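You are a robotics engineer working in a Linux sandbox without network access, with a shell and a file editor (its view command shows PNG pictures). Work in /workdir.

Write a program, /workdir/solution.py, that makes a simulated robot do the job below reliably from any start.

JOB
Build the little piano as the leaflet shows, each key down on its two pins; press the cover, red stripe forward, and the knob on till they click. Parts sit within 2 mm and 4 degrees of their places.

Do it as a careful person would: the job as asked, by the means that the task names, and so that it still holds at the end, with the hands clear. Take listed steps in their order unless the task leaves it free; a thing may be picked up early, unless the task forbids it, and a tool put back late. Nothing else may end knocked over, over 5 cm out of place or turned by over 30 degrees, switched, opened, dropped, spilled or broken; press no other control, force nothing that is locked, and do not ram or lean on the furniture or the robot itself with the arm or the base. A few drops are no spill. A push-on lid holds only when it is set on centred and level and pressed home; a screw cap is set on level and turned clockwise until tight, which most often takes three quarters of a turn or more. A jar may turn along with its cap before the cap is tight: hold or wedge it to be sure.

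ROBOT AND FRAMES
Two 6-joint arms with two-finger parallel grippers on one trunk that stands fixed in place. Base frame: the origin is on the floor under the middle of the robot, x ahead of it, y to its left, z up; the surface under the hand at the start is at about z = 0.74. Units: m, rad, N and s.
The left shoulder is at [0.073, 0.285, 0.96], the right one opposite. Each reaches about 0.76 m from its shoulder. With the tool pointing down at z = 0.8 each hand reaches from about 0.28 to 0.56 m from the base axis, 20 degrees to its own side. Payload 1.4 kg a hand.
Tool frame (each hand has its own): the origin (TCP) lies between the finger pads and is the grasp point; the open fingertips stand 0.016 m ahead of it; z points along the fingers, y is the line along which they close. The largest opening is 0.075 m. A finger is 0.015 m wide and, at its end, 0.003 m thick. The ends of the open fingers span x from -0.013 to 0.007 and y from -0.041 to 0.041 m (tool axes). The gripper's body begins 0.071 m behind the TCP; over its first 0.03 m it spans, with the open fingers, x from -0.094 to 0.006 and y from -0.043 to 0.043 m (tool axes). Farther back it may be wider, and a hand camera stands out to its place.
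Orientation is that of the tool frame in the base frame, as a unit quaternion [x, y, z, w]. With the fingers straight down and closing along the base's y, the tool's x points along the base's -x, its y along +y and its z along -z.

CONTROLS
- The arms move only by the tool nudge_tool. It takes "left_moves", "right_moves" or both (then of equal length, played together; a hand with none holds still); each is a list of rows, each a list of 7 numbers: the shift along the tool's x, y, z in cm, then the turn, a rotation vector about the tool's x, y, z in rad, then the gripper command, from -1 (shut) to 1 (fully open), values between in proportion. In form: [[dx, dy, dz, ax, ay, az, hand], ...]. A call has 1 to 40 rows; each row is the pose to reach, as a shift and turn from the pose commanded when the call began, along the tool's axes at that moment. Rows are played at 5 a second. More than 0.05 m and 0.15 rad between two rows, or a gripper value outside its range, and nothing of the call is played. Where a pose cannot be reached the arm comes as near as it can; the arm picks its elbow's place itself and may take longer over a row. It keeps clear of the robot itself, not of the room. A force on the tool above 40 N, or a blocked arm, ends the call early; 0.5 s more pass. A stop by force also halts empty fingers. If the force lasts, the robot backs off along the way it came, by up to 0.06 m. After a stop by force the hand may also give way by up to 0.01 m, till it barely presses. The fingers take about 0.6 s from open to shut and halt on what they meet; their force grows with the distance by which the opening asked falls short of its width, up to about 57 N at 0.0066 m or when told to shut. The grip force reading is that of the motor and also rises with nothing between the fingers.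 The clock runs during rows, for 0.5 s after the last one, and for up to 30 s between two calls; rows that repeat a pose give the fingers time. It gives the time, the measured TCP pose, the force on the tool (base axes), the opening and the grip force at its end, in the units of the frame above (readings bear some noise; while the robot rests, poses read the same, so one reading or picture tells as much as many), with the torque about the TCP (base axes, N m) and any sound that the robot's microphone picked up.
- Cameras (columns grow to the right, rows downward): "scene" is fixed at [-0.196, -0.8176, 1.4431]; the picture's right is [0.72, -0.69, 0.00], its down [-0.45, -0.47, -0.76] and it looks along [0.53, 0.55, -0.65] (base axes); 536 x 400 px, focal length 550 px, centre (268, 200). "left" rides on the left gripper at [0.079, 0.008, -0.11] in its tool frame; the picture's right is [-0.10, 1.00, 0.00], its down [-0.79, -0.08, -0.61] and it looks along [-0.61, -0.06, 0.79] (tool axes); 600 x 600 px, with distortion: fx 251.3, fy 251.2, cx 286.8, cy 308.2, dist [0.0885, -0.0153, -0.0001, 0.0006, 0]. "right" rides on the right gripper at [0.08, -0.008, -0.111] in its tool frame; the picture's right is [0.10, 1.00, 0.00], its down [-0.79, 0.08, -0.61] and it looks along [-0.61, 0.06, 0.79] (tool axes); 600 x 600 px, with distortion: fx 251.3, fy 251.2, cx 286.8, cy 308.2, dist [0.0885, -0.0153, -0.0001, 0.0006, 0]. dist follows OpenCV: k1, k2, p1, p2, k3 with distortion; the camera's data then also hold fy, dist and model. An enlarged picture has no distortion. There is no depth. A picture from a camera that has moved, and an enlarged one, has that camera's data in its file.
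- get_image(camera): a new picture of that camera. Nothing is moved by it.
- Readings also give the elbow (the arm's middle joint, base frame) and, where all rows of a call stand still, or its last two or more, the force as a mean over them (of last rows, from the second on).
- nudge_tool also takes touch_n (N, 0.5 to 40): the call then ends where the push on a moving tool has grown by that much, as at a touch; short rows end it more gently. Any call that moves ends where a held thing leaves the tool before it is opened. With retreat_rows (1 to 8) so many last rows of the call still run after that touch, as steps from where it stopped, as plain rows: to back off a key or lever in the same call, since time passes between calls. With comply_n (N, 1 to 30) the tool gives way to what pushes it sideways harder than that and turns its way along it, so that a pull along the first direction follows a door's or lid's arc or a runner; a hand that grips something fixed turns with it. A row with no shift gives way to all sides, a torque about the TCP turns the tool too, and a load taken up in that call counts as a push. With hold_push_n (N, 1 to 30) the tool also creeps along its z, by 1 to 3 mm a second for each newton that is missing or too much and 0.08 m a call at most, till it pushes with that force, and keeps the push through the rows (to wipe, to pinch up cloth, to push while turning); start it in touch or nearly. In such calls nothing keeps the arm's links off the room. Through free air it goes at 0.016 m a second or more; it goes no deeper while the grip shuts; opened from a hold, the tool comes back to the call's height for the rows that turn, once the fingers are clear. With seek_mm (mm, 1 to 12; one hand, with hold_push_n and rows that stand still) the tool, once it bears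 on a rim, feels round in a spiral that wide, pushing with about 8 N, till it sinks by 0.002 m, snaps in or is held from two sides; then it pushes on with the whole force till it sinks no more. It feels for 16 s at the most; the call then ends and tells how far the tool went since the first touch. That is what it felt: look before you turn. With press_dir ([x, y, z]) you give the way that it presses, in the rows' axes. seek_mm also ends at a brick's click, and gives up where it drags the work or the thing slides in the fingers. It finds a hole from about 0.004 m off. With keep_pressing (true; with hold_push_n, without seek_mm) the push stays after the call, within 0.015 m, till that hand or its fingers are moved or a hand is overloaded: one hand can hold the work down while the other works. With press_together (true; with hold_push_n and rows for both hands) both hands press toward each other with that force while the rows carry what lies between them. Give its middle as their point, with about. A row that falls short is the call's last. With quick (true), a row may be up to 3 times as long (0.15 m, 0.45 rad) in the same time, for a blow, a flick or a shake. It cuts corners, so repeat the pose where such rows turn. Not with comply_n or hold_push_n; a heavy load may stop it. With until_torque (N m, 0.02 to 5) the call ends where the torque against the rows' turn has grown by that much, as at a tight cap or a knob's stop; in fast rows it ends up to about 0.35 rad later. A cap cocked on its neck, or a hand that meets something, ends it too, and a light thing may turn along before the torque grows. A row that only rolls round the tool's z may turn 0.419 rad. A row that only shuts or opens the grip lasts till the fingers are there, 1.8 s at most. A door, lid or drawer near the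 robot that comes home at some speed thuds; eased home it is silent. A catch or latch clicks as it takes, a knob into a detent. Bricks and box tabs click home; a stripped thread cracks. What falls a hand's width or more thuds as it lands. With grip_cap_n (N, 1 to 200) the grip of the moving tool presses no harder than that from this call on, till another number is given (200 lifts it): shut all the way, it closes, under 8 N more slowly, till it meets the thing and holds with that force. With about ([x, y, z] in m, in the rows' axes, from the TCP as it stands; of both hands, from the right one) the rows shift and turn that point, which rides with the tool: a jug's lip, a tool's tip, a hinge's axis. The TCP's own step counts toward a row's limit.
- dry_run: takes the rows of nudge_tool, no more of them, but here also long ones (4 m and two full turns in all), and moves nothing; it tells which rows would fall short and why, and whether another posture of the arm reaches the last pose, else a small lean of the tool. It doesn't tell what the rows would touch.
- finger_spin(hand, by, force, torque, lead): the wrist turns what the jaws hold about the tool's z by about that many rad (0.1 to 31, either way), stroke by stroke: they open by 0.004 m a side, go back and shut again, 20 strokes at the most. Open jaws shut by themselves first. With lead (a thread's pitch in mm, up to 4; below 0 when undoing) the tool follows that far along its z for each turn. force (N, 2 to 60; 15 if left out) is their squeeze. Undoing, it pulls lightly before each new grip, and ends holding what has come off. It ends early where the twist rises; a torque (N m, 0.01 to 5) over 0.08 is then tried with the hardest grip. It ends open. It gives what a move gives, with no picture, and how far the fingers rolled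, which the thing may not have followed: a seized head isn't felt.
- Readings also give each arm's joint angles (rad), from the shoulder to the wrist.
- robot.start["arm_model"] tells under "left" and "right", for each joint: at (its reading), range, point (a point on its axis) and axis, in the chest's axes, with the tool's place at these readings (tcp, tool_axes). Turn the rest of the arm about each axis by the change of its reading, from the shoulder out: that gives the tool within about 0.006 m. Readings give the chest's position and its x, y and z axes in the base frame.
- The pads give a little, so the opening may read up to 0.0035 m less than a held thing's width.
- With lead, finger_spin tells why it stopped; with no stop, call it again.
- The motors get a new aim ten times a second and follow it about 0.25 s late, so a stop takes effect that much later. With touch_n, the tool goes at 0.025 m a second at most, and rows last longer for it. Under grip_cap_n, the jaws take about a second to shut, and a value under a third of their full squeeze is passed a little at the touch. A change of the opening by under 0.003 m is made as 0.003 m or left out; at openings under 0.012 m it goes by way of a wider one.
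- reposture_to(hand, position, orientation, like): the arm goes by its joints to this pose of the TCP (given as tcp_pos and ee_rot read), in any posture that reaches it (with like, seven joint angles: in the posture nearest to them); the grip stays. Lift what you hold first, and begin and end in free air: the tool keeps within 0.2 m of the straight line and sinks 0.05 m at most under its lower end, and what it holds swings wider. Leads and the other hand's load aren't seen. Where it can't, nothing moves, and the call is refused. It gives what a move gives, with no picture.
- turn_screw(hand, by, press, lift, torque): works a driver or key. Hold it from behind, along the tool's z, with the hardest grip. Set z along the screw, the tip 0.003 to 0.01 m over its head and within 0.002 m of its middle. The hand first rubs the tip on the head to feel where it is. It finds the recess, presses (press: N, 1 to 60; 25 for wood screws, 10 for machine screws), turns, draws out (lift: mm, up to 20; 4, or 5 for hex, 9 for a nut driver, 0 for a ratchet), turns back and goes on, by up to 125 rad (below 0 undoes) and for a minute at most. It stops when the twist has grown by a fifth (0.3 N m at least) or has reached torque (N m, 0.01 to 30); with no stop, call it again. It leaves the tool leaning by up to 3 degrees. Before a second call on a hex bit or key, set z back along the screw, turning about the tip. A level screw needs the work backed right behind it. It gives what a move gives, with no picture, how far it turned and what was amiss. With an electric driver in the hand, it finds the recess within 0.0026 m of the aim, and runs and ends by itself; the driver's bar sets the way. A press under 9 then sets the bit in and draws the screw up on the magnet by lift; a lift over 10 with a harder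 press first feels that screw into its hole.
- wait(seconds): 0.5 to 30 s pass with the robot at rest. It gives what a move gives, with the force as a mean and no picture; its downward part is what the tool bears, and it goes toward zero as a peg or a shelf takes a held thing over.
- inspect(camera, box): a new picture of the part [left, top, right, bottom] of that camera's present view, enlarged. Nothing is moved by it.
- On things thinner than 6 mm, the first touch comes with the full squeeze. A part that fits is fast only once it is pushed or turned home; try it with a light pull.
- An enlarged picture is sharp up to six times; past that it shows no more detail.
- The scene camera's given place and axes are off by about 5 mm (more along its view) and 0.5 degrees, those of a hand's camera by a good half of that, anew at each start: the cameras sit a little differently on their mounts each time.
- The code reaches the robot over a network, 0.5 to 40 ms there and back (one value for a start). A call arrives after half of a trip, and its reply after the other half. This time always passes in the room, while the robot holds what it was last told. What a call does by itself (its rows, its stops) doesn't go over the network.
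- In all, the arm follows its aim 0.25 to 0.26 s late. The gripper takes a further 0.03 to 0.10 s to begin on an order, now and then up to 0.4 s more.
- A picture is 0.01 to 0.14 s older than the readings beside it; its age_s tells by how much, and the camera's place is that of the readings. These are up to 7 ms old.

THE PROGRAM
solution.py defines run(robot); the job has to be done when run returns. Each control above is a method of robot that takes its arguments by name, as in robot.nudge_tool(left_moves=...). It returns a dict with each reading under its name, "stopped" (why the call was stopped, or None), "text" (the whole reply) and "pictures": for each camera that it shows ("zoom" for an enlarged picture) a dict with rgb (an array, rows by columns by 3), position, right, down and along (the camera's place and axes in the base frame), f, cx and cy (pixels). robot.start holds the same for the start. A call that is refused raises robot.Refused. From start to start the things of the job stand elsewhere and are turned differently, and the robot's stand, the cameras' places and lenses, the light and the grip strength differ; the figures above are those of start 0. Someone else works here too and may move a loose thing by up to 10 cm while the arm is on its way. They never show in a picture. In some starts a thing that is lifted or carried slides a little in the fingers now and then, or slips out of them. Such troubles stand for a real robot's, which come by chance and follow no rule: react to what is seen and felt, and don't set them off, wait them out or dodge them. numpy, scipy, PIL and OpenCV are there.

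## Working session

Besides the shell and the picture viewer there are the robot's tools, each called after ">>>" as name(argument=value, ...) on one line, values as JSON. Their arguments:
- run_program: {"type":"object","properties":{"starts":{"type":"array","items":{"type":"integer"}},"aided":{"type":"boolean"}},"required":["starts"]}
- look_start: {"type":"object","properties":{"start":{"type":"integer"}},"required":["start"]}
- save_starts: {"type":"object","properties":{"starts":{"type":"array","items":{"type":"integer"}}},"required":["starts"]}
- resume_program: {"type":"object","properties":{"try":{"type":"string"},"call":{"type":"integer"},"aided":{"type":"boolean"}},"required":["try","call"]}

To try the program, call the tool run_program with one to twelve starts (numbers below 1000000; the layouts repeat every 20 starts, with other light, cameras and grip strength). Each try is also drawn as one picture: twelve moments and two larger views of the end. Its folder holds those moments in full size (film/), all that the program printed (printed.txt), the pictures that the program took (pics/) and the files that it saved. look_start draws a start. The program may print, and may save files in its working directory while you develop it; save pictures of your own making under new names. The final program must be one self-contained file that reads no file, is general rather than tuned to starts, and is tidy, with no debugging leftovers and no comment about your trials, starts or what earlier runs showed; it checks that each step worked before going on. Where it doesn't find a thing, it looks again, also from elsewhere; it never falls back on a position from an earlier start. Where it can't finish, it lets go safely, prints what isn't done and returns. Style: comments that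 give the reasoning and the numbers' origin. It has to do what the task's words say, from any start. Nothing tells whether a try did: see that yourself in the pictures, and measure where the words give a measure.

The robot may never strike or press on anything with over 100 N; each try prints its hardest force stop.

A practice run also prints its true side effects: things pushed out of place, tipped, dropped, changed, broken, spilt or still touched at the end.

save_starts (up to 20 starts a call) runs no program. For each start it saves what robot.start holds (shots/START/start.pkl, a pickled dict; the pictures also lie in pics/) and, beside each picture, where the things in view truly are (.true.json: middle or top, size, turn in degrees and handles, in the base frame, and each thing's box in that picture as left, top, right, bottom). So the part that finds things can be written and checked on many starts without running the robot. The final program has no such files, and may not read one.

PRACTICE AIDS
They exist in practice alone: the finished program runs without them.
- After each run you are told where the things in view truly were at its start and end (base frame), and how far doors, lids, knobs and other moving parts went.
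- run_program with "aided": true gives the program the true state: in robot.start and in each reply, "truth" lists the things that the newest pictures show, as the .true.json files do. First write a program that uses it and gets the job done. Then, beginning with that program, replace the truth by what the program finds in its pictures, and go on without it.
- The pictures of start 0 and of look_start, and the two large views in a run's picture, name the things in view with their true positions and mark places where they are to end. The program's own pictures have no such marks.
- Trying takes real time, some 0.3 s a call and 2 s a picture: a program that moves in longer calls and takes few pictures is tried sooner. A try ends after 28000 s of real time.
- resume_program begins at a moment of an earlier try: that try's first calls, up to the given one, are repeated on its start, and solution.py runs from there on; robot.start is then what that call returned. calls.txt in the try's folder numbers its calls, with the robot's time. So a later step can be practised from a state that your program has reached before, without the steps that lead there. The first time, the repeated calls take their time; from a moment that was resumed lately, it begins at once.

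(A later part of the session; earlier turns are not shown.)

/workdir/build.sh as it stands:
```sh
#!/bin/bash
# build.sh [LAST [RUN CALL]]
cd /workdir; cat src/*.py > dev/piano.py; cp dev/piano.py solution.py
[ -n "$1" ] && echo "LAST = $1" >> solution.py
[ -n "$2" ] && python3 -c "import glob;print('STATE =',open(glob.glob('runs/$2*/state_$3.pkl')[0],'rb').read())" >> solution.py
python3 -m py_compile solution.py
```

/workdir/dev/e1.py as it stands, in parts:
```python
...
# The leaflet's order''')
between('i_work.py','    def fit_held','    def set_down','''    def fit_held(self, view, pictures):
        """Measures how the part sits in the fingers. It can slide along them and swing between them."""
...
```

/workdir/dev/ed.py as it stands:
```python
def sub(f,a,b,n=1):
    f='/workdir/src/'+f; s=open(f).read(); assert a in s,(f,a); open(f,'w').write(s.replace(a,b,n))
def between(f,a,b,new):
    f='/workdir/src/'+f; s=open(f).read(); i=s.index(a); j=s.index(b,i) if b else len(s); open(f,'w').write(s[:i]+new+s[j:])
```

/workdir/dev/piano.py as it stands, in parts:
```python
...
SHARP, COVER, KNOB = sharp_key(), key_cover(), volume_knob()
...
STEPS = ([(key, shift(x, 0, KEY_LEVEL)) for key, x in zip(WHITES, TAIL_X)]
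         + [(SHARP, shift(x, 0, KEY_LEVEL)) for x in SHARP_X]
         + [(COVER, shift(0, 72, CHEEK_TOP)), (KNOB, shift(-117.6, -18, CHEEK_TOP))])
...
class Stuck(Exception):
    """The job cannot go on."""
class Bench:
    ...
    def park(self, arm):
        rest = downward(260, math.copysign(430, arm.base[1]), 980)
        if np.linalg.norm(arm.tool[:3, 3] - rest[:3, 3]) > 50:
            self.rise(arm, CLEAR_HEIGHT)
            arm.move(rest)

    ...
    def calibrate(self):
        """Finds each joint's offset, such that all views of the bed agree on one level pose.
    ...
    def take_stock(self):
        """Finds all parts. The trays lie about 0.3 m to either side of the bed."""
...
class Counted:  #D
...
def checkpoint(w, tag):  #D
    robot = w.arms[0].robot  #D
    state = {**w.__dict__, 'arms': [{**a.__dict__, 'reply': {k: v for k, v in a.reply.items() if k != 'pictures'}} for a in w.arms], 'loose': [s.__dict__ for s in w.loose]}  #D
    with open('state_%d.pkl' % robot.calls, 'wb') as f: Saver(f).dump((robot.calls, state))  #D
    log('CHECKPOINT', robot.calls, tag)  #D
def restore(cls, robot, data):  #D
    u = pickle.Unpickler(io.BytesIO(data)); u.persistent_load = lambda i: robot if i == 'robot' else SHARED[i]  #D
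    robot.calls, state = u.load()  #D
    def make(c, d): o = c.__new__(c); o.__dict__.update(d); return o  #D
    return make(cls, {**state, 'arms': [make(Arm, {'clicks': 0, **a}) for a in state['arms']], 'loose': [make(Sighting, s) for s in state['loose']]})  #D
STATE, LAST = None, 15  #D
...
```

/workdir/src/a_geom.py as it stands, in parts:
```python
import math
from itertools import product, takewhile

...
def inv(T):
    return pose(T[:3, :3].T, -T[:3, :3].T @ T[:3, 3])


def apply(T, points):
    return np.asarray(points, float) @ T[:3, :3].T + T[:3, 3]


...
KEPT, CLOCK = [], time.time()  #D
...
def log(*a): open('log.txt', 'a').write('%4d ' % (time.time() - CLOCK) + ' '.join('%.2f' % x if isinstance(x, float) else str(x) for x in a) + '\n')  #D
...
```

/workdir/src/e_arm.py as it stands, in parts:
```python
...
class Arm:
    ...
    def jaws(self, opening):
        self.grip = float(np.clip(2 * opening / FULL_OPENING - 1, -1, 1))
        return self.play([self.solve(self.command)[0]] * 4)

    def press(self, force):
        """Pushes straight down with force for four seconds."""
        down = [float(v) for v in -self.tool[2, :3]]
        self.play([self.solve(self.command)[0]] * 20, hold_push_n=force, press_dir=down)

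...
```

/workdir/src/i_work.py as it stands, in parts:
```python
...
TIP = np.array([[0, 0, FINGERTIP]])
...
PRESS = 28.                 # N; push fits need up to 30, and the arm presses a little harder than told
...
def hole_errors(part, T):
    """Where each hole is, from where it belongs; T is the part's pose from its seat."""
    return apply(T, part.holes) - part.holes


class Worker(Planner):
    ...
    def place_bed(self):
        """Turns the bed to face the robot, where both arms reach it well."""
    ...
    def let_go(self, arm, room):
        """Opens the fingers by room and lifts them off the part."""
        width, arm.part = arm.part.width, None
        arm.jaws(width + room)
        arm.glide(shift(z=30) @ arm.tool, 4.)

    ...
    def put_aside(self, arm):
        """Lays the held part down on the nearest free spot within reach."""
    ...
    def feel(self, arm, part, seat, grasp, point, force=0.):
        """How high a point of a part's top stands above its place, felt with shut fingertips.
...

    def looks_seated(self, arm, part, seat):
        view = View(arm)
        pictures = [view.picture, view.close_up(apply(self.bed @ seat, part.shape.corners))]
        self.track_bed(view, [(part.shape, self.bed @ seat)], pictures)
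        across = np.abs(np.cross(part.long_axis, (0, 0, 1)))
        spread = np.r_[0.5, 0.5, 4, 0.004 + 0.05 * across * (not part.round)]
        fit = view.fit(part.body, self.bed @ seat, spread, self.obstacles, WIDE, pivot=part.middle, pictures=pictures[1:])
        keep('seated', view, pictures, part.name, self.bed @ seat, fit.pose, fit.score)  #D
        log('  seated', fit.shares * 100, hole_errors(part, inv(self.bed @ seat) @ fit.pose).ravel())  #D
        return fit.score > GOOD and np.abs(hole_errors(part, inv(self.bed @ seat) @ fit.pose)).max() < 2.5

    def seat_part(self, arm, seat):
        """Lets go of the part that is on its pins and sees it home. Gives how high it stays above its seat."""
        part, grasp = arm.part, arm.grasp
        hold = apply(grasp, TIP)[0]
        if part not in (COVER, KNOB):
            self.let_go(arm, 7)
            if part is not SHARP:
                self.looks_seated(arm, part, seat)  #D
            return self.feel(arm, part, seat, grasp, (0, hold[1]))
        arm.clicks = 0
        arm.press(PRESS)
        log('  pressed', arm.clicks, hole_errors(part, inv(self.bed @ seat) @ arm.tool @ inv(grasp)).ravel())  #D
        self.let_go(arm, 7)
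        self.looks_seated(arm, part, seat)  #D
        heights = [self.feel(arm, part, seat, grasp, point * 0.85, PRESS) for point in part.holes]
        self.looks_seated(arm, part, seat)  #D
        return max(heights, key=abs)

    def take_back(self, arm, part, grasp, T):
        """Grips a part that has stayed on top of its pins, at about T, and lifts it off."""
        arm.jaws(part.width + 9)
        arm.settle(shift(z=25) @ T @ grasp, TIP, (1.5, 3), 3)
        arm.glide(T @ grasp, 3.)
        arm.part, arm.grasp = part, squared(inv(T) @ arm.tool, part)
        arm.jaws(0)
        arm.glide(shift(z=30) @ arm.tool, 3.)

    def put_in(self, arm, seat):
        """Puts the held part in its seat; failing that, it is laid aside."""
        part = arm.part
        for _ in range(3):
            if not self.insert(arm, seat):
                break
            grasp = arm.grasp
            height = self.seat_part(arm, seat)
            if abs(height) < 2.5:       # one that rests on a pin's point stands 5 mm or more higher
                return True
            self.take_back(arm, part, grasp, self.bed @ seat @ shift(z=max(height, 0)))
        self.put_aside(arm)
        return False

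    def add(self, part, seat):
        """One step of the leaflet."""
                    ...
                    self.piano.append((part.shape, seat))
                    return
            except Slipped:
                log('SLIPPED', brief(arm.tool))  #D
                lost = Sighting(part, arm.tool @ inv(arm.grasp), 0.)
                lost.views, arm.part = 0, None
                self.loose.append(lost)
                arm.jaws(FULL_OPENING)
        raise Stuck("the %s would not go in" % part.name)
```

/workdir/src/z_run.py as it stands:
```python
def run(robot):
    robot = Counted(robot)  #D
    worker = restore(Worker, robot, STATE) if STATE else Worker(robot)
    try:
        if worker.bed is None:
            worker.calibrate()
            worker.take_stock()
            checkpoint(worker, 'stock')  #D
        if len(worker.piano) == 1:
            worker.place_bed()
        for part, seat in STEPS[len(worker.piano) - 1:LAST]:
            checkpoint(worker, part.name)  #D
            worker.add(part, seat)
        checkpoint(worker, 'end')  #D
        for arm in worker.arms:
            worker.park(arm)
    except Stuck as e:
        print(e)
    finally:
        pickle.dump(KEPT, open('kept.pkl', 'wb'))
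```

```bash
cd /workdir/runs/027_start28; grep -v "land\|   bed \[[6-9]" log.txt | cut -c1-260 | tail -80
```

```text
 287   holes [ 0.6  0.4 24.7  0.2  0.4 24.4]
 291   holes [-0.3 -0.2 24.3  0.2 -0.2 24.5]
 293    glide 8.32 [-0.2  0.1  8.9 -0.9  0.1  9.1] [-0.7, -0.7, 0.5]
 295   holes [-0.2  0.2  9.3 -0.7  0.2  9.4]
 300   felt -0.38 0 [0.1, -1.5, 4.7]
 301 CHECKPOINT 465 sharp
 301 pick sharp right back0 pitch0 slant0 cost0.0 room 20.00
 305    again 0.81 0.34 [-5.5  2.9  0.6 -0.3 -0.8  0.6] 746.27
 307    closer 0.76 [ 0.2 -0.6 -0.7 -0.1  0.2 -0.1]
 308    at pick [ 0.4  0.2 -0.5]
 309    width 11.30 [   0.    14.4   25.5  127.3 -127.3    0. ]
 314    hold [88.3 83.5] [149.7  48.8] [-0.1  3.7 -2.1 -1.1  0.7  0.1]
 314   holes [-47.4 -16.9  45.5 -45.7 -16.9  45.8]
 319   holes [ 0.4 -1.4 24.9  0.3 -1.4 24.9]
 327   holes [ 0.4 -0.4 23.7  0.3 -0.4 23.8]
 330    glide 4.99 [-0.  -0.3  6.6 -0.1 -0.3  6.8] [-0.7, 0.5, 0.2]
 332   holes [-0.  -0.2  6.1 -0.1 -0.2  6.6]
 335   felt -0.40 0 [1.1, -0.9, 4.7]
 337 CHECKPOINT 496 sharp
 337 pick sharp right back0 pitch0 slant0 cost0.0 room 20.00
 340    again 0.82 0.59 [-4.8  2.4 -1.   0.  -1.3  0.7] 745.12
 343    closer 0.58 [-0.6 -0.4 -0.5 -0.2  0.2 -0.4]
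 343    at pick [ 0.5 -0.   1. ]
 345    width 11.30 [   0.    14.5   27.  -127.2  127.2    0.3]
 351    hold [77.6 75.4] [156.5  38.6] [ 0.1  3.6 -2.2 -1.   0.1  0.2]
 351   holes [-76.3 -17.8  45.6 -74.6 -17.8  46.4]
 355   holes [-0.2  0.1 27.2 -0.2  0.1 27.1]
 362   holes [-0.1  0.1 24.6  0.   0.1 25. ]
 365    glide 3.39 [1.  0.3 3.1 0.  0.3 3.1] [-0.8, 0.1, 1.6]
 367   holes [ 0.4 -0.1  3.2 -0.3 -0.1  3.4]
 372   felt 0.19 0 [-0.5, -0.3, 5.3]
 373 CHECKPOINT 526 cover
 373 pick cover right back1 pitch0 slant0 cost0.0 room 20.00
 377    again 0.89 1.00 [-1.8 -0.3 -0.9  0.7 -0.1  0. ] 740.10
 380    closer 0.81 [-0.8  0.2  0.1 -0.   0.1  0.1]
 381    at pick [ 0.2 -0.6  1.3]
 382    at pick [ 2.7 -0.2  2.7]
 383    at pick [-2.8 -1.5 -2.6]
 385    width 39.40 [ 17.    0.   25.3 180.    0.    0.1]
 391    held [ 0.  81.7] [  0.  309.6] [ 0.   0.2  1.2 -0.2 -0.1 -0.2]
 392    hold [89.5 82.5] [ 30.4 311. ] [-2.2  0.2  1.4 -0.2 -0.1 -0.2]
 392   holes [ 0.5 -5.8 31.   0.4 -3.1 34.7]
 397    held [89.5 83.5] [ 30.4 317.4] [ 0.2 -0.2 -0.8 -0.2 -0.6  0.1]
 397    hold [89.5 83.5] [ 30.4 317.4] [ 0.2 -0.2 -0.8 -0.2 -0.6  0.1]
 397   holes [ 0.5  0.  11.4  0.5 -1.  11.8]
 404    held [89.5 83.5] [ 30.4 321.5] [-0.  -0.1 -0.  -0.2  0.   0. ]
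 404    hold [89.5 83.5] [ 30.4 321.5] [-0.  -0.1 -0.  -0.2  0.   0. ]
 404   holes [ 0.   0.2 12.5  0.  -0.4 13.3]
 406    glide 0.01 [ 0.2 -0.8  1.5  0.2 -1.3  1.5] [-0.7, 0.4, 1.2]
 408    held [89.5 81.8] [ 30.4 296.8] [ 0.  -0.  -0.1 -0.1 -0.1 -0. ]
 408    hold [89.5 81.8] [ 30.4 296.8] [ 0.  -0.  -0.1 -0.1 -0.1 -0. ]
 408   holes [-0.  -0.9  1.5 -0.  -1.1  1.6]
 414 PLAY right None snap 39.40 ['t: 793.1', 'heard: snap']
 415   pressed 1 [-1.1 -1.1  0.3 -1.1 -1.1 -0.8]
 418   seated [89.5 86.7] [-0.3 -0.5 -0.4 -0.3 -1.  -0.1]
 430   felt 1.47 1 [1.6, 2.3, 5.1]
 442   felt -2.09 1 [-0.8, 0.2, 5.4]
 445   seated [81.7 87.2] [-0.3  0.1  1.7 -0.3 -0.2  0.5]
 445 CHECKPOINT 583 knob
 445 pick knob left back0 pitch0 slant0 cost0.0 room 20.00
 451    again 0.68 1.00 [ 3.4 -1.8  0.8 -0.7 -0.1 -0. ] 741.83
 453    closer 0.82 [-0.1  0.3  0.5  0.1  0.  -0. ]
 454    at pick [ 0.4 -0.3 -0.1]
 455    width 21.30 [   0.     0.3   21.9  127.2 -127.2    0.1]
 461    held [62.6 93.4] [48.3 94.4] [ 0.1  0.1  0.3 -0.3 -0.  -0. ]
 462    hold [62.6 93.4] [48.3 94.4] [ 0.1  0.1  0.3 -0.3 -0.  -0. ]
 462   holes [-1.5 -4.  37.6]
 466    held [58.4 93.5] [ 44.5 103.7] [-0.  -0.2  0.4  0.6 -0.2  0. ]
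 467    hold [58.4 93.5] [ 44.5 103.7] [-0.  -0.2  0.4  0.6 -0.2  0. ]
 467   holes [-0.1  0.3 15.1]
 470    glide 0.00 [0.2 0.9 0.6] [-0.2, 0.6, 3.1]
 472    held [64.  92.9] [ 54.2 113.6] [ 0.  -0.   0.1  0.2 -0.  -0. ]
 473    hold [64.  92.9] [ 54.2 113.6] [ 0.  -0.   0.1  0.2 -0.  -0. ]
 473   holes [-0.1  0.9  0.7]
 481 PLAY left None snap 21.30 ['t: 880.4', 'heard: snap']
 482   pressed 1 [ 0.3  1.1 -0.2]
 486   seated [76. 92.] [0.2 0.5 0.1]
 494   felt 0.42 1 [0.2, -0.4, 5.6]
 497   seated [80.  91.7] [ 0.1  0.5 -0.2]
 497 CHECKPOINT 618 end
```

View /workdir/runs/027_start28/film.png

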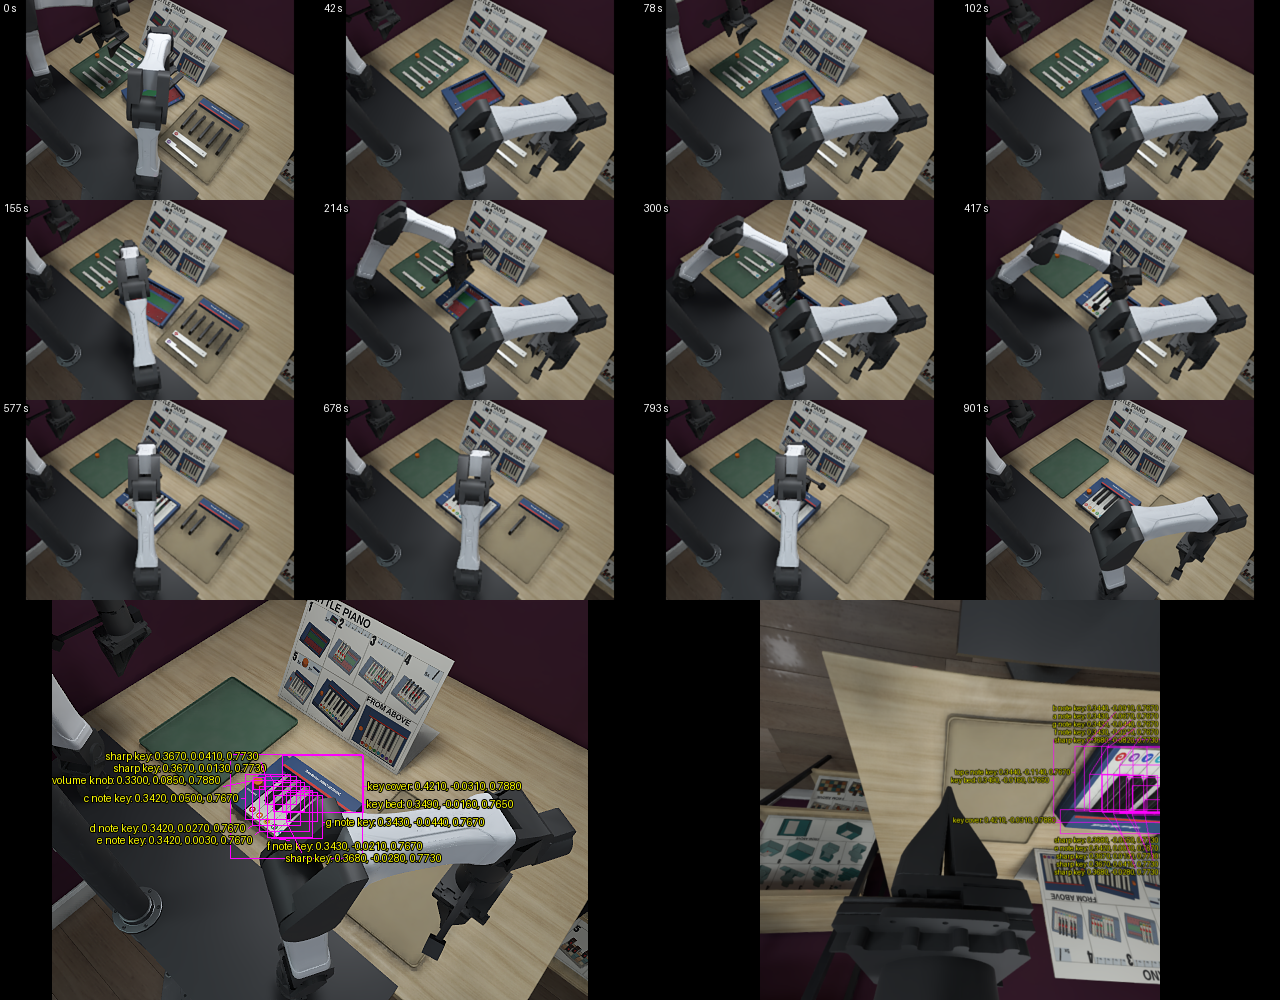

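```bash
cd /workdir/dev; cat > e2.py <<'E'
from ed import *
between('i_work.py','    def looks_seated','    def take_back','''    def seat_part(self, arm, seat):
        """Lets go of the part that is on its pins and sees it home.

        None if it is home, else how high it has stayed above its seat.
        """
        part, grasp = arm.part, arm.grasp
        if part not in (COVER, KNOB):
            self.let_go(arm, 7)
            height = self.feel(arm, part, seat, grasp, (0, apply(grasp, TIP)[0, 1]))
            return None if abs(height) < 2.5 else height        # on a pin's point it stands 5 mm or more higher
        arm.clicks = 0
        arm.press(PRESS)
        log('  pressed', arm.clicks, hole_errors(part, inv(self.bed @ seat) @ arm.tool @ inv(grasp)).ravel())  #D
        self.let_go(arm, 7)
        for point in [*part.holes * 0.8, part.hold]:
            if not arm.clicks:
                height = self.feel(arm, part, seat, grasp, point, PRESS + 2)
        return None if arm.clicks else height

''')
sub('i_work.py','''            if abs(height) < 2.5:       # one that rests on a pin's point stands 5 mm or more higher
''','''            if height is None:
''')
sub('i_work.py','''        raise Stuck("the %s would not go in" % part.name)
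''','''        raise Stuck("the %s would not go in" % part.name)

    def withdraw(self):
        """Lays down whatever is still held, and takes both hands away from the work."""
        for arm in self.arms:
            if arm.part:
                with suppress(Stuck, Slipped):
                    self.put_aside(arm)
                arm.part = None
            arm.jaws(max(arm.width, 30))
            self.park(arm)
''')
sub('a_geom.py','from itertools','from contextlib import suppress\nfrom itertools')
open('/workdir/src/j_run.py','w').write('''def run(robot):
    worker = Worker(robot)
    try:
        worker.calibrate()
        worker.take_stock()
        worker.place_bed()
        for part, seat in STEPS:
            worker.add(part, seat)
        print("The piano is built.")
    except (Stuck, robot.Refused) as trouble:
        left = [part.name for part, _ in STEPS[len(worker.piano) - 1:]]
        print("Stopped: %s. Not put on: %s." % (trouble, ", ".join(left)))
    with suppress(robot.Refused):
        worker.withdraw()
''')
open('/workdir/src/z_run.py','w').write('''def run(robot):
    robot = Counted(robot)
    worker = restore(Worker, robot, STATE) if STATE else Worker(robot)
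    try:
        try:
            if worker.bed is None:
                worker.calibrate()
                worker.take_stock()
                checkpoint(worker, 'stock')
            if len(worker.piano) == 1:
                worker.place_bed()
            for part, seat in STEPS[len(worker.piano) - 1:LAST]:
                checkpoint(worker, part.name)
                worker.add(part, seat)
            print('built')
        except Stuck as e:
            print(e, len(worker.piano) - 1)
            log('STUCK', e)
        worker.withdraw()
    finally:
        pickle.dump(KEPT, open('kept.pkl', 'wb'))
''')
E
python3 e2.py; cd ..; ./build.sh; df -h . | tail -1; du -sh runs/026*
```

```text
/dev/vda        252G  3.6G   78G   5% /
173M	runs/026_start28
```

>>> run_program(starts=[20,21,22,43,24,25])

```text
start 20: the program ran to its end; ended at 982 s after 631 calls; force stops 0; side effects: none; picture: runs/028_start20/film.png
truly, at the start (base frame, m): key bed middle [0.332, -0.132, 0.765], turned 173.0 degrees; c note key middle [0.272, 0.136, 0.752], turned 0.0 degrees; sharp key middle [0.367, -0.357, 0.758], turned -88.0 degrees; d note key middle [0.479, 0.14, 0.752], turned 2.0 degrees; sharp key middle [0.367, -0.403, 0.758], turned -91.0 degrees; e note key middle [0.22, 0.134, 0.752], turned 2.0 degrees; f note key middle [0.376, 0.138, 0.752], turned 3.0 degrees; sharp key middle [0.366, -0.449, 0.758], turned -90.0 degrees; g note key middle [0.324, 0.137, 0.752], turned 1.0 degrees; sharp key middle [0.366, -0.495, 0.758], turned -92.0 degrees; a note key middle [0.427, 0.139, 0.752], turned 0.0 degrees; sharp key middle [0.366, -0.541, 0.758], turned -89.0 degrees; b note key middle [0.219, -0.428, 0.752], turned 179.0 degrees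; top c note key middle [0.271, -0.428, 0.752], turned -179.0 degrees; key cover middle [0.479, -0.449, 0.754], turned -90.0 degrees; volume knob middle [0.347, 0.262, 0.753], turned -89.0 degrees
truly, at the end (base frame, m): key bed middle [0.282, -0.087, 0.765], turned -93.0 degrees; c note key middle [0.279, -0.021, 0.767], turned -93.0 degrees; sharp key middle [0.3, -0.101, 0.773], turned -93.0 degrees; d note key middle [0.278, -0.044, 0.767], turned -93.0 degrees; sharp key middle [0.298, -0.128, 0.773], turned -93.0 degrees; e note key middle [0.277, -0.068, 0.767], turned -93.0 degrees; f note key middle [0.275, -0.091, 0.767], turned -93.0 degrees; sharp key middle [0.302, -0.06, 0.773], turned -93.0 degrees; g note key middle [0.274, -0.115, 0.767], turned -93.0 degrees; sharp key middle [0.303, -0.031, 0.773], turned -93.0 degrees; a note key middle [0.273, -0.138, 0.767], turned -93.0 degrees; sharp key middle [0.297, -0.155, 0.773], turned -93.0 degrees; b note key middle [0.272, -0.162, 0.767], turned -93.0 degrees; top c note key middle [0.271, -0.185, 0.767], turned -93.0 degrees; key cover middle [0.353, -0.107, 0.788], turned -93.0 degrees; volume knob middle [0.269, 0.015, 0.788], turned -89.0 degrees
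built

start 21: the program crashed; ended at 168 s after 121 calls; force stops 0; side effects: kbd bed is still touched; picture: runs/028_start21/film.png
truly, at the start (base frame, m): key bed middle [0.304, -0.035, 0.765], turned 81.0 degrees; c note key middle [0.27, 0.238, 0.752], turned -1.0 degrees; sharp key middle [0.362, -0.248, 0.758], turned -88.0 degrees; d note key middle [0.478, 0.238, 0.752], turned 1.0 degrees; sharp key middle [0.362, -0.294, 0.758], turned -91.0 degrees; e note key middle [0.218, 0.238, 0.752], turned 1.0 degrees; f note key middle [0.374, 0.238, 0.752], turned 2.0 degrees; sharp key middle [0.363, -0.34, 0.758], turned -90.0 degrees; g note key middle [0.323, 0.248, 0.752], turned -3.0 degrees; sharp key middle [0.362, -0.386, 0.758], turned -92.0 degrees; a note key middle [0.426, 0.238, 0.752], turned -1.0 degrees; sharp key middle [0.294, -0.426, 0.758], turned 91.0 degrees; b note key middle [0.215, -0.32, 0.752], turned 179.0 degrees; top c note key middle [0.267, -0.32, 0.752], turned -179.0 degrees; key cover middle [0.475, -0.34, 0.754], turned -90.0 degrees; volume knob middle [0.348, 0.363, 0.753], turned -90.0 degrees
truly, at the end (base frame, m): key bed middle [0.341, -0.041, 0.765], turned 127.0 degrees; c note key middle [0.268, 0.246, 0.752], turned -1.0 degrees; sharp key middle [0.362, -0.248, 0.758], turned -88.0 degrees; d note key middle [0.476, 0.247, 0.752], turned 1.0 degrees; sharp key middle [0.362, -0.294, 0.758], turned -91.0 degrees; e note key middle [0.216, 0.245, 0.752], turned 1.0 degrees; f note key middle [0.372, 0.246, 0.752], turned 2.0 degrees; sharp key middle [0.363, -0.34, 0.758], turned -90.0 degrees; g note key middle [0.321, 0.256, 0.752], turned -3.0 degrees; sharp key middle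 [0.362, -0.386, 0.758], turned -92.0 degrees; a note key middle [0.424, 0.247, 0.752], turned -1.0 degrees; sharp key middle [0.294, -0.426, 0.758], turned 91.0 degrees; b note key middle [0.215, -0.32, 0.752], turned 179.0 degrees; top c note key middle [0.267, -0.32, 0.752], turned -179.0 degrees; key cover middle [0.475, -0.34, 0.754], turned -90.0 degrees; volume knob middle [0.345, 0.371, 0.753], turned -90.0 degrees
Traceback (most recent call last):
  File "solution.py", line 1740, in run
    worker.place_bed()
    ~~~~~~~~~~~~~~~~^^
  File "solution.py", line 1397, in place_bed
    self.drag_bed(goal)
    ~~~~~~~~~~~~~^^^^^^
  File "solution.py", line 1386, in drag_bed
    arm.glide(shift(z=30) @ arm.tool, 6.)
    ~~~~~~~~~^^^^^^^^^^^^^^^^^^^^^^^^^^^^
  File "solution.py", line 718, in glide
    return self.play(path + path[-1:], **options)
           ~~~~~~~~~^^^^^^^^^^^^^^^^^^^^^^^^^^^^^
  File "solution.py", line 660, in play
    reply = self.note(self.robot.nudge_tool(**{self.side + "_moves": rows}, **options))
                      ~~~~~~~~~~~~~~~~~~~~~^^^^^^^^^^^^^^^^^^^^^^^^^^^^^^^^^^^^^^^^^^^
  File "solution.py", line 1714, in call
    def call(**k): self.calls += 1; return f(**k)  #D
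                                           ~^^^^^
Refused: row 1 steps farther than a row can; nothing moved

start 22: the program ran to its end; ended at 928 s after 634 calls; force stops 0; side effects: none; picture: runs/028_start22/film.png
truly, at the start (base frame, m): key bed middle [0.421, -0.09, 0.765], turned -149.0 degrees; c note key middle [0.374, 0.207, 0.752], turned -3.0 degrees; sharp key middle [0.462, -0.298, 0.758], turned -88.0 degrees; d note key middle [0.582, 0.201, 0.752], turned -1.0 degrees; sharp key middle [0.462, -0.344, 0.758], turned -91.0 degrees; e note key middle [0.322, 0.208, 0.752], turned -1.0 degrees; f note key middle [0.478, 0.204, 0.752], turned 0.0 degrees; sharp key middle [0.463, -0.39, 0.758], turned -90.0 degrees; g note key middle [0.426, 0.205, 0.752], turned -2.0 degrees; sharp key middle [0.462, -0.436, 0.758], turned -92.0 degrees; a note key middle [0.53, 0.202, 0.752], turned -3.0 degrees; sharp key middle [0.462, -0.482, 0.758], turned -89.0 degrees; b note key middle [0.315, -0.37, 0.752], turned 179.0 degrees; top c note key middle [0.367, -0.37, 0.752], turned -179.0 degrees; key cover middle [0.575, -0.39, 0.754], turned -90.0 degrees; volume knob middle [0.515, 0.32, 0.753], turned -7.0 degrees
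truly, at the end (base frame, m): key bed middle [0.371, -0.037, 0.765], turned -92.0 degrees; c note key middle [0.367, 0.03, 0.767], turned -92.0 degrees; sharp key middle [0.388, -0.103, 0.773], turned -92.0 degrees; d note key middle [0.366, 0.006, 0.767], turned -92.0 degrees; sharp key middle [0.392, 0.019, 0.773], turned -92.0 degrees; e note key middle [0.366, -0.017, 0.767], turned -92.0 degrees; f note key middle [0.365, -0.04, 0.767], turned -92.0 degrees; sharp key middle [0.388, -0.077, 0.773], turned -91.0 degrees; g note key middle [0.364, -0.064, 0.767], turned -91.0 degrees; sharp key middle [0.39, -0.009, 0.773], turned -92.0 degrees; a note key middle [0.364, -0.088, 0.767], turned -91.0 degrees; sharp key middle [0.389, -0.05, 0.773], turned -92.0 degrees; b note key middle [0.363, -0.111, 0.767], turned -92.0 degrees; top c note key middle [0.362, -0.135, 0.767], turned -92.0 degrees; key cover middle [0.442, -0.054, 0.788], turned -92.0 degrees; volume knob middle [0.356, 0.065, 0.788], turned -13.0 degrees
built

start 43: the program ran to its end; ended at 1115 s after 764 calls; force stops 0; side effects: none; picture: runs/028_start43/film.png
truly, at the start (base frame, m): key bed middle [0.472, 0.038, 0.765], turned -14.0 degrees; c note key middle [0.367, 0.34, 0.752], turned -4.0 degrees; sharp key middle [0.46, -0.15, 0.758], turned -85.0 degrees; d note key middle [0.574, 0.328, 0.752], turned -2.0 degrees; sharp key middle [0.462, -0.196, 0.758], turned -88.0 degrees; e note key middle [0.315, 0.343, 0.752], turned -2.0 degrees; f note key middle [0.47, 0.334, 0.752], turned -1.0 degrees; sharp key middle [0.465, -0.224, 0.758], turned 95.0 degrees; g note key middle [0.419, 0.337, 0.752], turned -3.0 degrees; sharp key middle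 [0.467, -0.287, 0.758], turned -89.0 degrees; a note key middle [0.454, 0.467, 0.752], turned 87.0 degrees; sharp key middle [0.469, -0.333, 0.758], turned -86.0 degrees; b note key middle [0.316, -0.229, 0.752], turned -178.0 degrees; top c note key middle [0.364, -0.273, 0.752], turned 180.0 degrees; key cover middle [0.577, -0.236, 0.754], turned -87.0 degrees; volume knob middle [0.582, 0.44, 0.753], turned -39.0 degrees
truly, at the end (base frame, m): key bed middle [0.381, 0.015, 0.765], turned -88.0 degrees; c note key middle [0.373, 0.081, 0.767], turned -88.0 degrees; sharp key middle [0.398, 0.044, 0.773], turned -88.0 degrees; d note key middle [0.374, 0.057, 0.767], turned -88.0 degrees; sharp key middle [0.4, 0.003, 0.773], turned -88.0 degrees; e note key middle [0.374, 0.033, 0.767], turned -88.0 degrees; f note key middle [0.375, 0.011, 0.767], turned -88.0 degrees; sharp key middle [0.402, -0.051, 0.773], turned -88.0 degrees; g note key middle [0.376, -0.014, 0.767], turned -88.0 degrees; sharp key middle [0.401, -0.024, 0.773], turned -88.0 degrees; a note key middle [0.377, -0.036, 0.767], turned -88.0 degrees; sharp key middle [0.397, 0.072, 0.773], turned -88.0 degrees; b note key middle [0.378, -0.06, 0.767], turned -88.0 degrees; top c note key middle [0.379, -0.084, 0.767], turned -88.0 degrees; key cover middle [0.453, 0.002, 0.788], turned -88.0 degrees; volume knob middle [0.359, 0.115, 0.788], turned -53.0 degrees
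built

start 24: the program ran to its end; ended at 286 s after 191 calls; force stops 0; side effects: none; picture: runs/028_start24/film.png
truly, at the start (base frame, m): key bed middle [0.439, -0.056, 0.765], turned -3.0 degrees; c note key middle [0.419, 0.246, 0.752], turned -2.0 degrees; sharp key middle [0.514, -0.258, 0.758], turned -89.0 degrees; d note key middle [0.627, 0.243, 0.752], turned 0.0 degrees; sharp key middle [0.514, -0.304, 0.758], turned -92.0 degrees; e note key middle [0.367, 0.247, 0.752], turned 0.0 degrees; f note key middle [0.523, 0.245, 0.752], turned 1.0 degrees; sharp key middle [0.513, -0.35, 0.758], turned -91.0 degrees; g note key middle [0.471, 0.245, 0.752], turned -1.0 degrees; sharp key middle [0.512, -0.396, 0.758], turned -93.0 degrees; a note key middle [0.575, 0.244, 0.752], turned -2.0 degrees; sharp key middle [0.512, -0.442, 0.758], turned -90.0 degrees; b note key middle [0.366, -0.328, 0.752], turned 178.0 degrees; top c note key middle [0.418, -0.328, 0.752], turned -180.0 degrees; key cover middle [0.625, -0.351, 0.754], turned -91.0 degrees; volume knob middle [0.499, 0.37, 0.753], turned -91.0 degrees
truly, at the end (base frame, m): key bed middle [0.439, -0.056, 0.765], turned -3.0 degrees; c note key middle [0.419, 0.246, 0.752], turned -2.0 degrees; sharp key middle [0.514, -0.258, 0.758], turned -89.0 degrees; d note key middle [0.627, 0.243, 0.752], turned 0.0 degrees; sharp key middle [0.514, -0.304, 0.758], turned -92.0 degrees; e note key middle [0.367, 0.247, 0.752], turned 0.0 degrees; f note key middle [0.523, 0.245, 0.752], turned 1.0 degrees; sharp key middle [0.513, -0.35, 0.758], turned -91.0 degrees; g note key middle [0.471, 0.245, 0.752], turned -1.0 degrees; sharp key middle [0.512, -0.396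, 0.758], turned -93.0 degrees; a note key middle [0.575, 0.244, 0.752], turned -2.0 degrees; sharp key middle [0.512, -0.442, 0.758], turned -90.0 degrees; b note key middle [0.366, -0.328, 0.752], turned 178.0 degrees; top c note key middle [0.418, -0.328, 0.752], turned -180.0 degrees; key cover middle [0.625, -0.351, 0.754], turned -91.0 degrees; volume knob middle [0.499, 0.37, 0.753], turned -91.0 degrees
not found: cover 0

start 25: the program ran to its end; ended at 864 s after 587 calls; force stops 0; side effects: none; picture: runs/028_start25/film.png
truly, at the start (base frame, m): key bed middle [0.398, 0.016, 0.765], turned -95.0 degrees; c note key middle [0.314, 0.307, 0.752], turned -2.0 degrees; sharp key middle [0.412, -0.198, 0.758], turned -88.0 degrees; d note key middle [0.522, 0.303, 0.752], turned 0.0 degrees; sharp key middle [0.412, -0.244, 0.758], turned -91.0 degrees; e note key middle [0.262, 0.308, 0.752], turned 0.0 degrees; f note key middle [0.418, 0.305, 0.752], turned 1.0 degrees; sharp key middle [0.413, -0.29, 0.758], turned -90.0 degrees; g note key middle [0.37, 0.342, 0.752], turned 2.0 degrees; sharp key middle [0.412, -0.336, 0.758], turned -92.0 degrees; a note key middle [0.47, 0.304, 0.752], turned -2.0 degrees; sharp key middle [0.412, -0.382, 0.758], turned -89.0 degrees; b note key middle [0.265, -0.27, 0.752], turned 179.0 degrees; top c note key middle [0.317, -0.27, 0.752], turned -179.0 degrees; key cover middle [0.525, -0.29, 0.754], turned -90.0 degrees; volume knob middle [0.47, 0.42, 0.753], turned 56.0 degrees
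truly, at the end (base frame, m): key bed middle [0.326, -0.009, 0.765], turned -91.0 degrees; c note key middle [0.321, 0.057, 0.767], turned -90.0 degrees; sharp key middle [0.345, 0.019, 0.773], turned -91.0 degrees; d note key middle [0.32, 0.033, 0.767], turned -91.0 degrees; sharp key middle [0.344, -0.076, 0.773], turned -91.0 degrees; e note key middle [0.32, 0.01, 0.767], turned -91.0 degrees; f note key middle [0.32, -0.013, 0.767], turned -91.0 degrees; sharp key middle [0.345, 0.047, 0.773], turned -90.0 degrees; g note key middle [0.319, -0.037, 0.767], turned -90.0 degrees; sharp key middle [0.344, -0.049, 0.773], turned -91.0 degrees; a note key middle [0.319, -0.06, 0.767], turned -91.0 degrees; sharp key middle [0.344, -0.022, 0.773], turned -91.0 degrees; b note key middle [0.319, -0.084, 0.767], turned -91.0 degrees; top c note key middle [0.319, -0.107, 0.767], turned -91.0 degrees; key cover middle [0.397, -0.026, 0.788], turned -91.0 degrees; volume knob middle [0.309, 0.093, 0.788], turned 39.0 degrees
built
```

```bash
cd /workdir/dev; cat > lg.py <<'E'
import sys,glob,re,numpy as np
# condensed log: one line per pick, with anomalies
def nums(s): return [float(x) for x in re.findall(r'-?\d+\.?\d*',s)]
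for d in sorted(glob.glob('/workdir/runs/%s*'%sys.argv[1])):
    print('==',d.split('/')[-1]); row=''; prev=None; quiet=[]
    def flush():
        global row
        if row: print(row) if '!' in row or len(sys.argv)>2 else quiet.append(row.split()[0])
        row=''
    for l in open(d+'/log.txt'):
        l=l[5:].strip(); w=l.split()
        if not w: continue
        if w[0]=='pick': flush(); row=' '.join(w[1:-2]).replace('back','b').replace('pitch','p').replace('slant','s').replace('cost','c'); nh=0; ng=0
        elif w[0] in('again','closer'):
            if float(w[1])<0.6: row+=' !%s%s'%(w[0],w[1])
        elif w[0]=='at': 
            e=nums(l); row+=' z%.1f'%e[2]+('!' if abs(e[2])>2.5 or np.hypot(*e[:2])>4 else '')
        elif w[0]=='hold':
            e=nums(l)
            if min(e[:2])<55 or max(map(abs,e[4:7]))>4.5 or max(map(abs,e[7:]))>3: row+=' !hold%s'%(e[:2]+e[4:],)
        elif w[0]=='holes': nh+=1; row+='.'+('!' if nh==7 else '')
        elif w[0]=='glide': ng+=1; row+=' G'+('!%s '%prev if ng>1 else ''); prev=nums(l)[:7]
        elif w[0]=='felt': row+=' f%.1f'%float(w[1])+('!' if abs(float(w[1]))>1.6 else '')
        elif w[0]=='pressed': row+=' P'+w[1]+('!' if w[1]!='1' else '')
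        elif w[0]=='bed' and w[1]!='at':
            e=nums(l)
            if min(e[:2])<50: row+=' !bed%s'%e[:2]
        elif w[0]=='PLAY' and 'snap' not in l: row+=' !'+l[:150]
        elif w[0] in('SLIPPED','STUCK','set'): row+=' !'+l[:60]
        elif w[0]=='calibrated': print('cal',np.sort(nums(l.split(']')[0]))[[6,-2,-1]] if len(nums(l.split(']')[0]))>7 else l,end=' ')
        elif w[0]=='stroke': print('stroke',w[1],w[-2]+'/'+w[-1],end=' ')
        elif w[0]=='survey': row+=' S' if row else ''; print('s',end='') if not row else 0
        elif w[0]=='CHECKPOINT' and w[2]=='C': print()
    flush(); print('quiet:',len(quiet))
E
python3 lg.py 028; cat ../runs/028_start21/log.txt | tail -22 | cut -c1-200; grep survey ../runs/028_start24/log.txt | cut -c1-200 | head -8
```

```text
== 028_start20
cal [1.2 1.8 1.9] stroke right 33/33 
 !bed[0.87] !bed[0.82] !bed[0.8] !bed[0.79] !bed[0.94] !bed[0.74] !bed[0.78] !bed[0.86] !bed[0.82] !bed[0.87] !bed[0.74] !bed[0.81] S S S S S S
C right b0 p10 s0 c0.3 !again0.17 S S
C left b0 p-10 s0 c0.3 z-0.9... G....! G![12.65, 1.2, -0.6, 17.6, 0.6, -0.6, 16.5] . f0.9
E right b0 p10 s0 c0.3 !again0.31 S
A left b0 p10 s0 c0.3 !closer0.46 z-0.3... G. f0.6
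cover right b1 p0 s0 c0.0 z0.9.. G.....!. G![0.0, -0.3, -0.1, 6.7, -0.3, 0.1, 7.0] . P1
quiet: 12
== 028_start21
cal [1.4 3.2 3.7] stroke left 40/46  !bed[0.66] !bed[0.7] !bed[0.7] !bed[0.56] !bed[0.61] !bed[0.74] !bed[0.74] !bed[0.75] !bed[0.83] !bed[0.91] !bed[0.71] !bed[0.74] S S S S S S S S S S S S !PLAY left None None 44.80 ['t: 159.8'] !PLAY left None None 44.80 ['t: 161.2'] !PLAY left None None 44.80 ['t: 161.9'] !PLAY left None None 44.80 ['t: 162.7']
quiet: 0
== 028_start22
cal [0.9 1.5 2. ] stroke right 23/23 stroke left 3/3 
 !bed[0.78] !bed[0.79] !bed[0.83] !bed[0.77] !bed[0.64] !bed[0.69] !bed[0.75] !bed[0.75] !bed[0.86] !bed[0.81] !bed[0.76] !bed[0.8] S S S S S S S S S S S S
G left b0 p10 s0 c0.3 !closer0.46 z0.4... G. f0.4
A left b0 p10 s0 c0.3 !closer0.32
sharp right b0 p0 s0 c0.0 !closer0.53 z0.6... G. f0.4
sharp right b0 p0 s0 c0.0 !closer0.34
sharp right b0 p0 s0 c0.0 !closer0.59 z-0.5 !hold[90.3, 79.9, 0.2, -3.8, 4.7, -0.6, -0.2, 0.4]... G. f-0.1
sharp right b0 p0 s0 c0.0 !closer0.56 z-0.7.. G. f0.3
sharp right b0 p0 s0 c0.0 !closer0.33
sharp right b0 p0 s0 c0.0 z0.0 !hold[90.7, 67.2, 0.1, -3.8, 5.3, -0.7, -0.3, -0.0].... G. f0.4
sharp right b0 p0 s0 c0.0 !closer0.58 z-0.1.. G. f0.1
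knob left b0 p0 s0 c0.0 z1.1.. !hold[54.9, 93.7, -0.0, -0.1, 0.2, 0.3, 0.1, -0.0]. G !hold[54.5, 93.2, -0.0, -0.0, 0.1, -0.2, 0.3, -0.0].. !hold[54.2, 93.5, -0.0, -0.1, 0.1, -0.1, 0.1, 0.0]..! G![0.0, 0.1, -1.5, 9.6, 0.7, 0.5, 10.0] . P1
quiet: 8
== 028_start24
 117 survey [ 266.6 -326.1] {} top C84/100 B82/100 sharp73/94 sharp84/79 sharp89/80 sharp77/72 sharp78/83
 133 survey [ 366.6 -326.1] {} top C92/100 B92/100 cover76/100 sharp81/72 sharp84/77 sharp88/76 sharp89/76 sharp81/47
 137 survey [216.5 244.9] {'distance': 280.0} G91/100 C88/100 F85/100
 142 survey [475.3 257.4] {'distance': 280.0} A91/100 D90/100
 147 survey [ 498.8 -324.5] {'distance': 280.0} cover91/100
 152 survey [266.6 263.9] {'roll': 1.2, 'distance': 320.0} G95/100 A92/100 F90/100 C94/100
 154 survey [366.6 263.9] {'roll': 1.2, 'distance': 320.0} A95/100 D93/100 F94/100 E87/100 G93/100 C88/100
 158 survey [ 266.6 -326.1] {'roll': 1.2, 'distance': 320.0} top C92/100 B92/100
 161 survey [ 366.6 -326.1] {'roll': 1.2, 'distance': 320.0} top C87/100 B89/100
 166 survey [218.8 247.4] {'roll': 1.2, 'distance': 280.0} G90/100 C89/100 F92/100 E73/100 A88/100
 166 CHECKPOINT 107 stock
 166 bed at [318.6 -10.2 743.9   0.    0.   83.1] 718.79 goal [310.  -42.1 743.9   0.    0.  -90. ] 4.02
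 166 stroke left 44.80 [-117.4   14.    36.   127.3  127.3   -0. ] 40 46
 169    bed [83.1 94.8] [-1.7  1.2 -0.3 -0.   0.1 -0. ]
 170    land [ 0.4 -0.2 -1.8] [-0.2  0.  -4.3  5.7  0.  -0.3]
 173 PLAY left None None 44.80 ['t: 159.8']
 174    lag [ 229.5 -450.1  808.7 -332.6   -0.3 2178.4] [2.8, -4.2, 1.9]
 174 PLAY left None None 44.80 ['t: 161.2']
 174    lag [ 229.7 -449.9  808.4 -332.4   -0.3 2178.6] [2.1, -4.2, 2.5]
 175 PLAY left None None 44.80 ['t: 161.9']
 175    lag [ 229.6 -449.6  807.8 -332.1   -0.3 2178.5] [2.5, -3.1, 1.8]
 175 PLAY left None None 44.80 ['t: 162.7']
  84 survey [388.6 239.5] {} G93/100 F90/100 C93/100 A83/100 E82/100 knob87/100
 101 survey [488.6 239.5] {} A90/100 F81/100 G90/100 C91/100 E87/100 knob91/100
 117 survey [ 388.6 -350.5] {} B88/100 top C86/100 sharp79/88 sharp78/81 sharp75/91 sharp86/85 sharp68/68
 135 survey [ 488.6 -350.5] {} B92/100 top C87/100 cover70/100 sharp78/87 sharp72/87 sharp82/90 sharp84/79 sharp85/72
 140 survey [ 632.9 -343.5] {'distance': 280.0}
 145 survey [388.6 239.5] {'roll': 1.2, 'distance': 320.0} G93/100 C90/100 A85/100 F92/100 E75/100
 150 survey [488.6 239.5] {'roll': 1.2, 'distance': 320.0} D91/100 A92/100 F89/100 G92/100 C93/100
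 155 survey [ 388.6 -350.5] {'roll': 1.2, 'distance': 320.0} B92/100 top C89/100
Traceback (most recent call last):
  File "/workdir/dev/lg.py", line 27, in <module>
    if min(e[:2])<50: row+=' !bed%s'%e[:2]
       ~~~^^^^^^^
ValueError: min() iterable argument is empty
```

View /workdir/runs/028_start21/film.png

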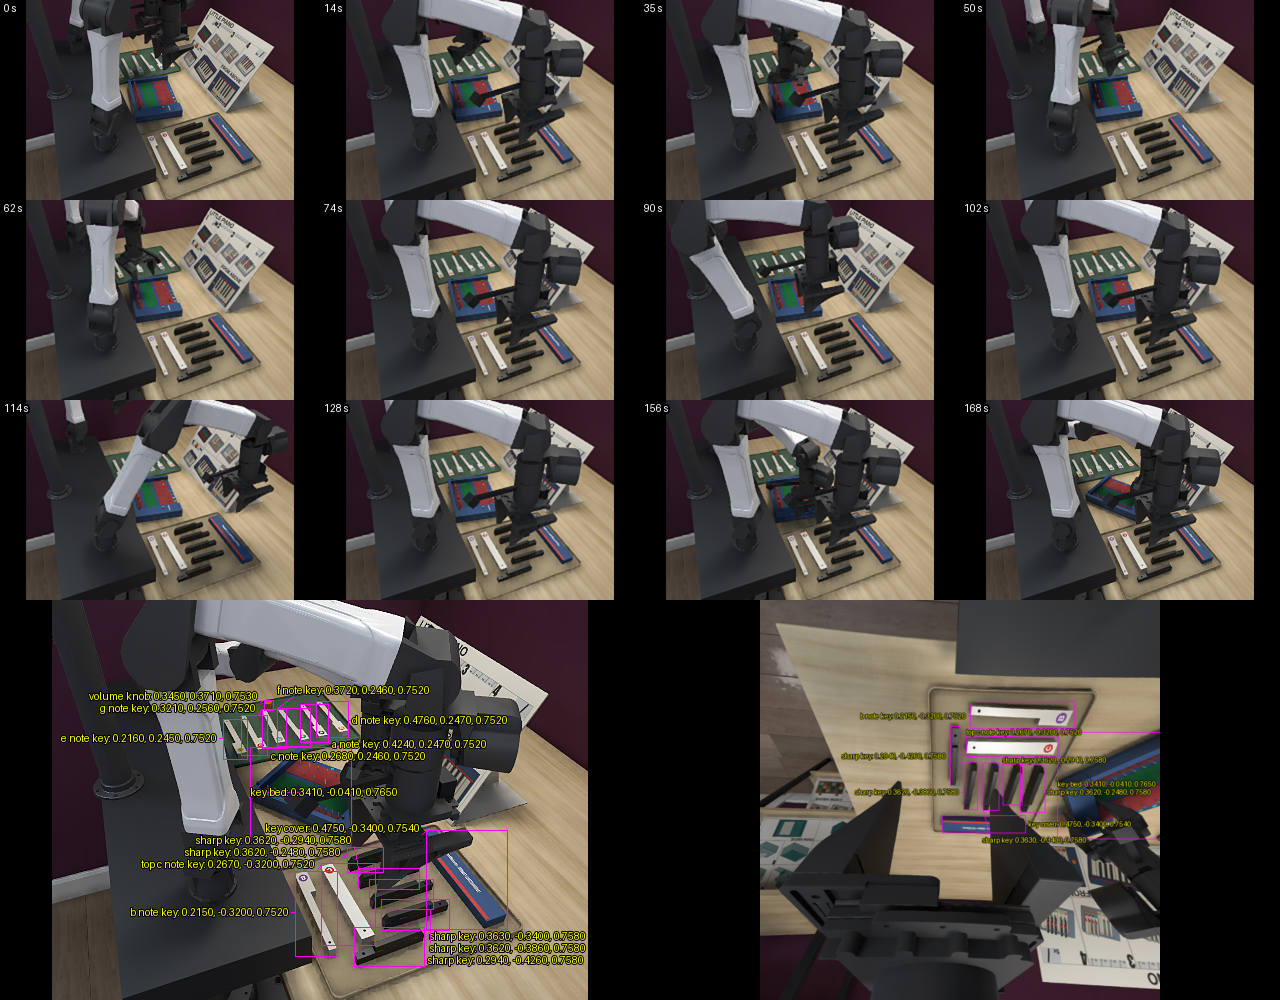

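```bash
cd /workdir/runs/028_start21; ls; tail -12 calls.txt | cut -c1-400; cd ../028_start24; grep -v survey log.txt | cut -c1-200; grep survey log.txt | tail -n +9 | cut -c1-150 | grep -n "cover\|632" ; ls pics | wc -l
```

```text
calls.txt
film
film.png
kept.pkl
log.txt
pics
printed.txt
solution.py
state_107.pkl
109 149.9 s nudge_tool
110 149.9 s get_image
111 153.0 s nudge_tool
112 155.0 s nudge_tool
113 156.5 s nudge_tool
114 159.8 s nudge_tool
115 160.5 s nudge_tool
116 161.2 s nudge_tool
117 161.9 s nudge_tool
118 162.7 s nudge_tool
119 166.6 s nudge_tool
120 167.9 s nudge_tool
  10 bed view left 0.82
  15 bed view left 0.72
  20 bed view left 0.76
  24 bed view left None
  27 bed view left 0.78
  32 bed view left 0.75
  33 fingers left [85.3 84.9] [-1.5  0.7 -2.1 -0.2 -0.1 -0.2]
  39 bed view right 0.87
  43 bed view right 0.82
  48 bed view right 0.79
  52 bed view right 0.83
  55 bed view right 0.74
  60 bed view right 0.73
  62 fingers right [90.6 93.8] [-0.1 -1.3  0.5  0.3  0.   0.1]
  63 calibrated [0.8 1.1 1.2 1.3 2.9 0.8 0.8 1.2 1.  1.2 1. ] -0.23 [ 8.6  7.1 -7.6 25.9 24.1 20.7] [ 33.1  -3.1  -1.1 -16.3 -47.5   7.3]
 261 STUCK not found: cover
18: 207 survey [ 480.  -351.1] {'roll': 0.7, 'slant': 0.2} cover78/100
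29: 237 survey [ 480.  -351.1] {'roll': -0.7, 'slant': -0.2} cover86/100
224
```

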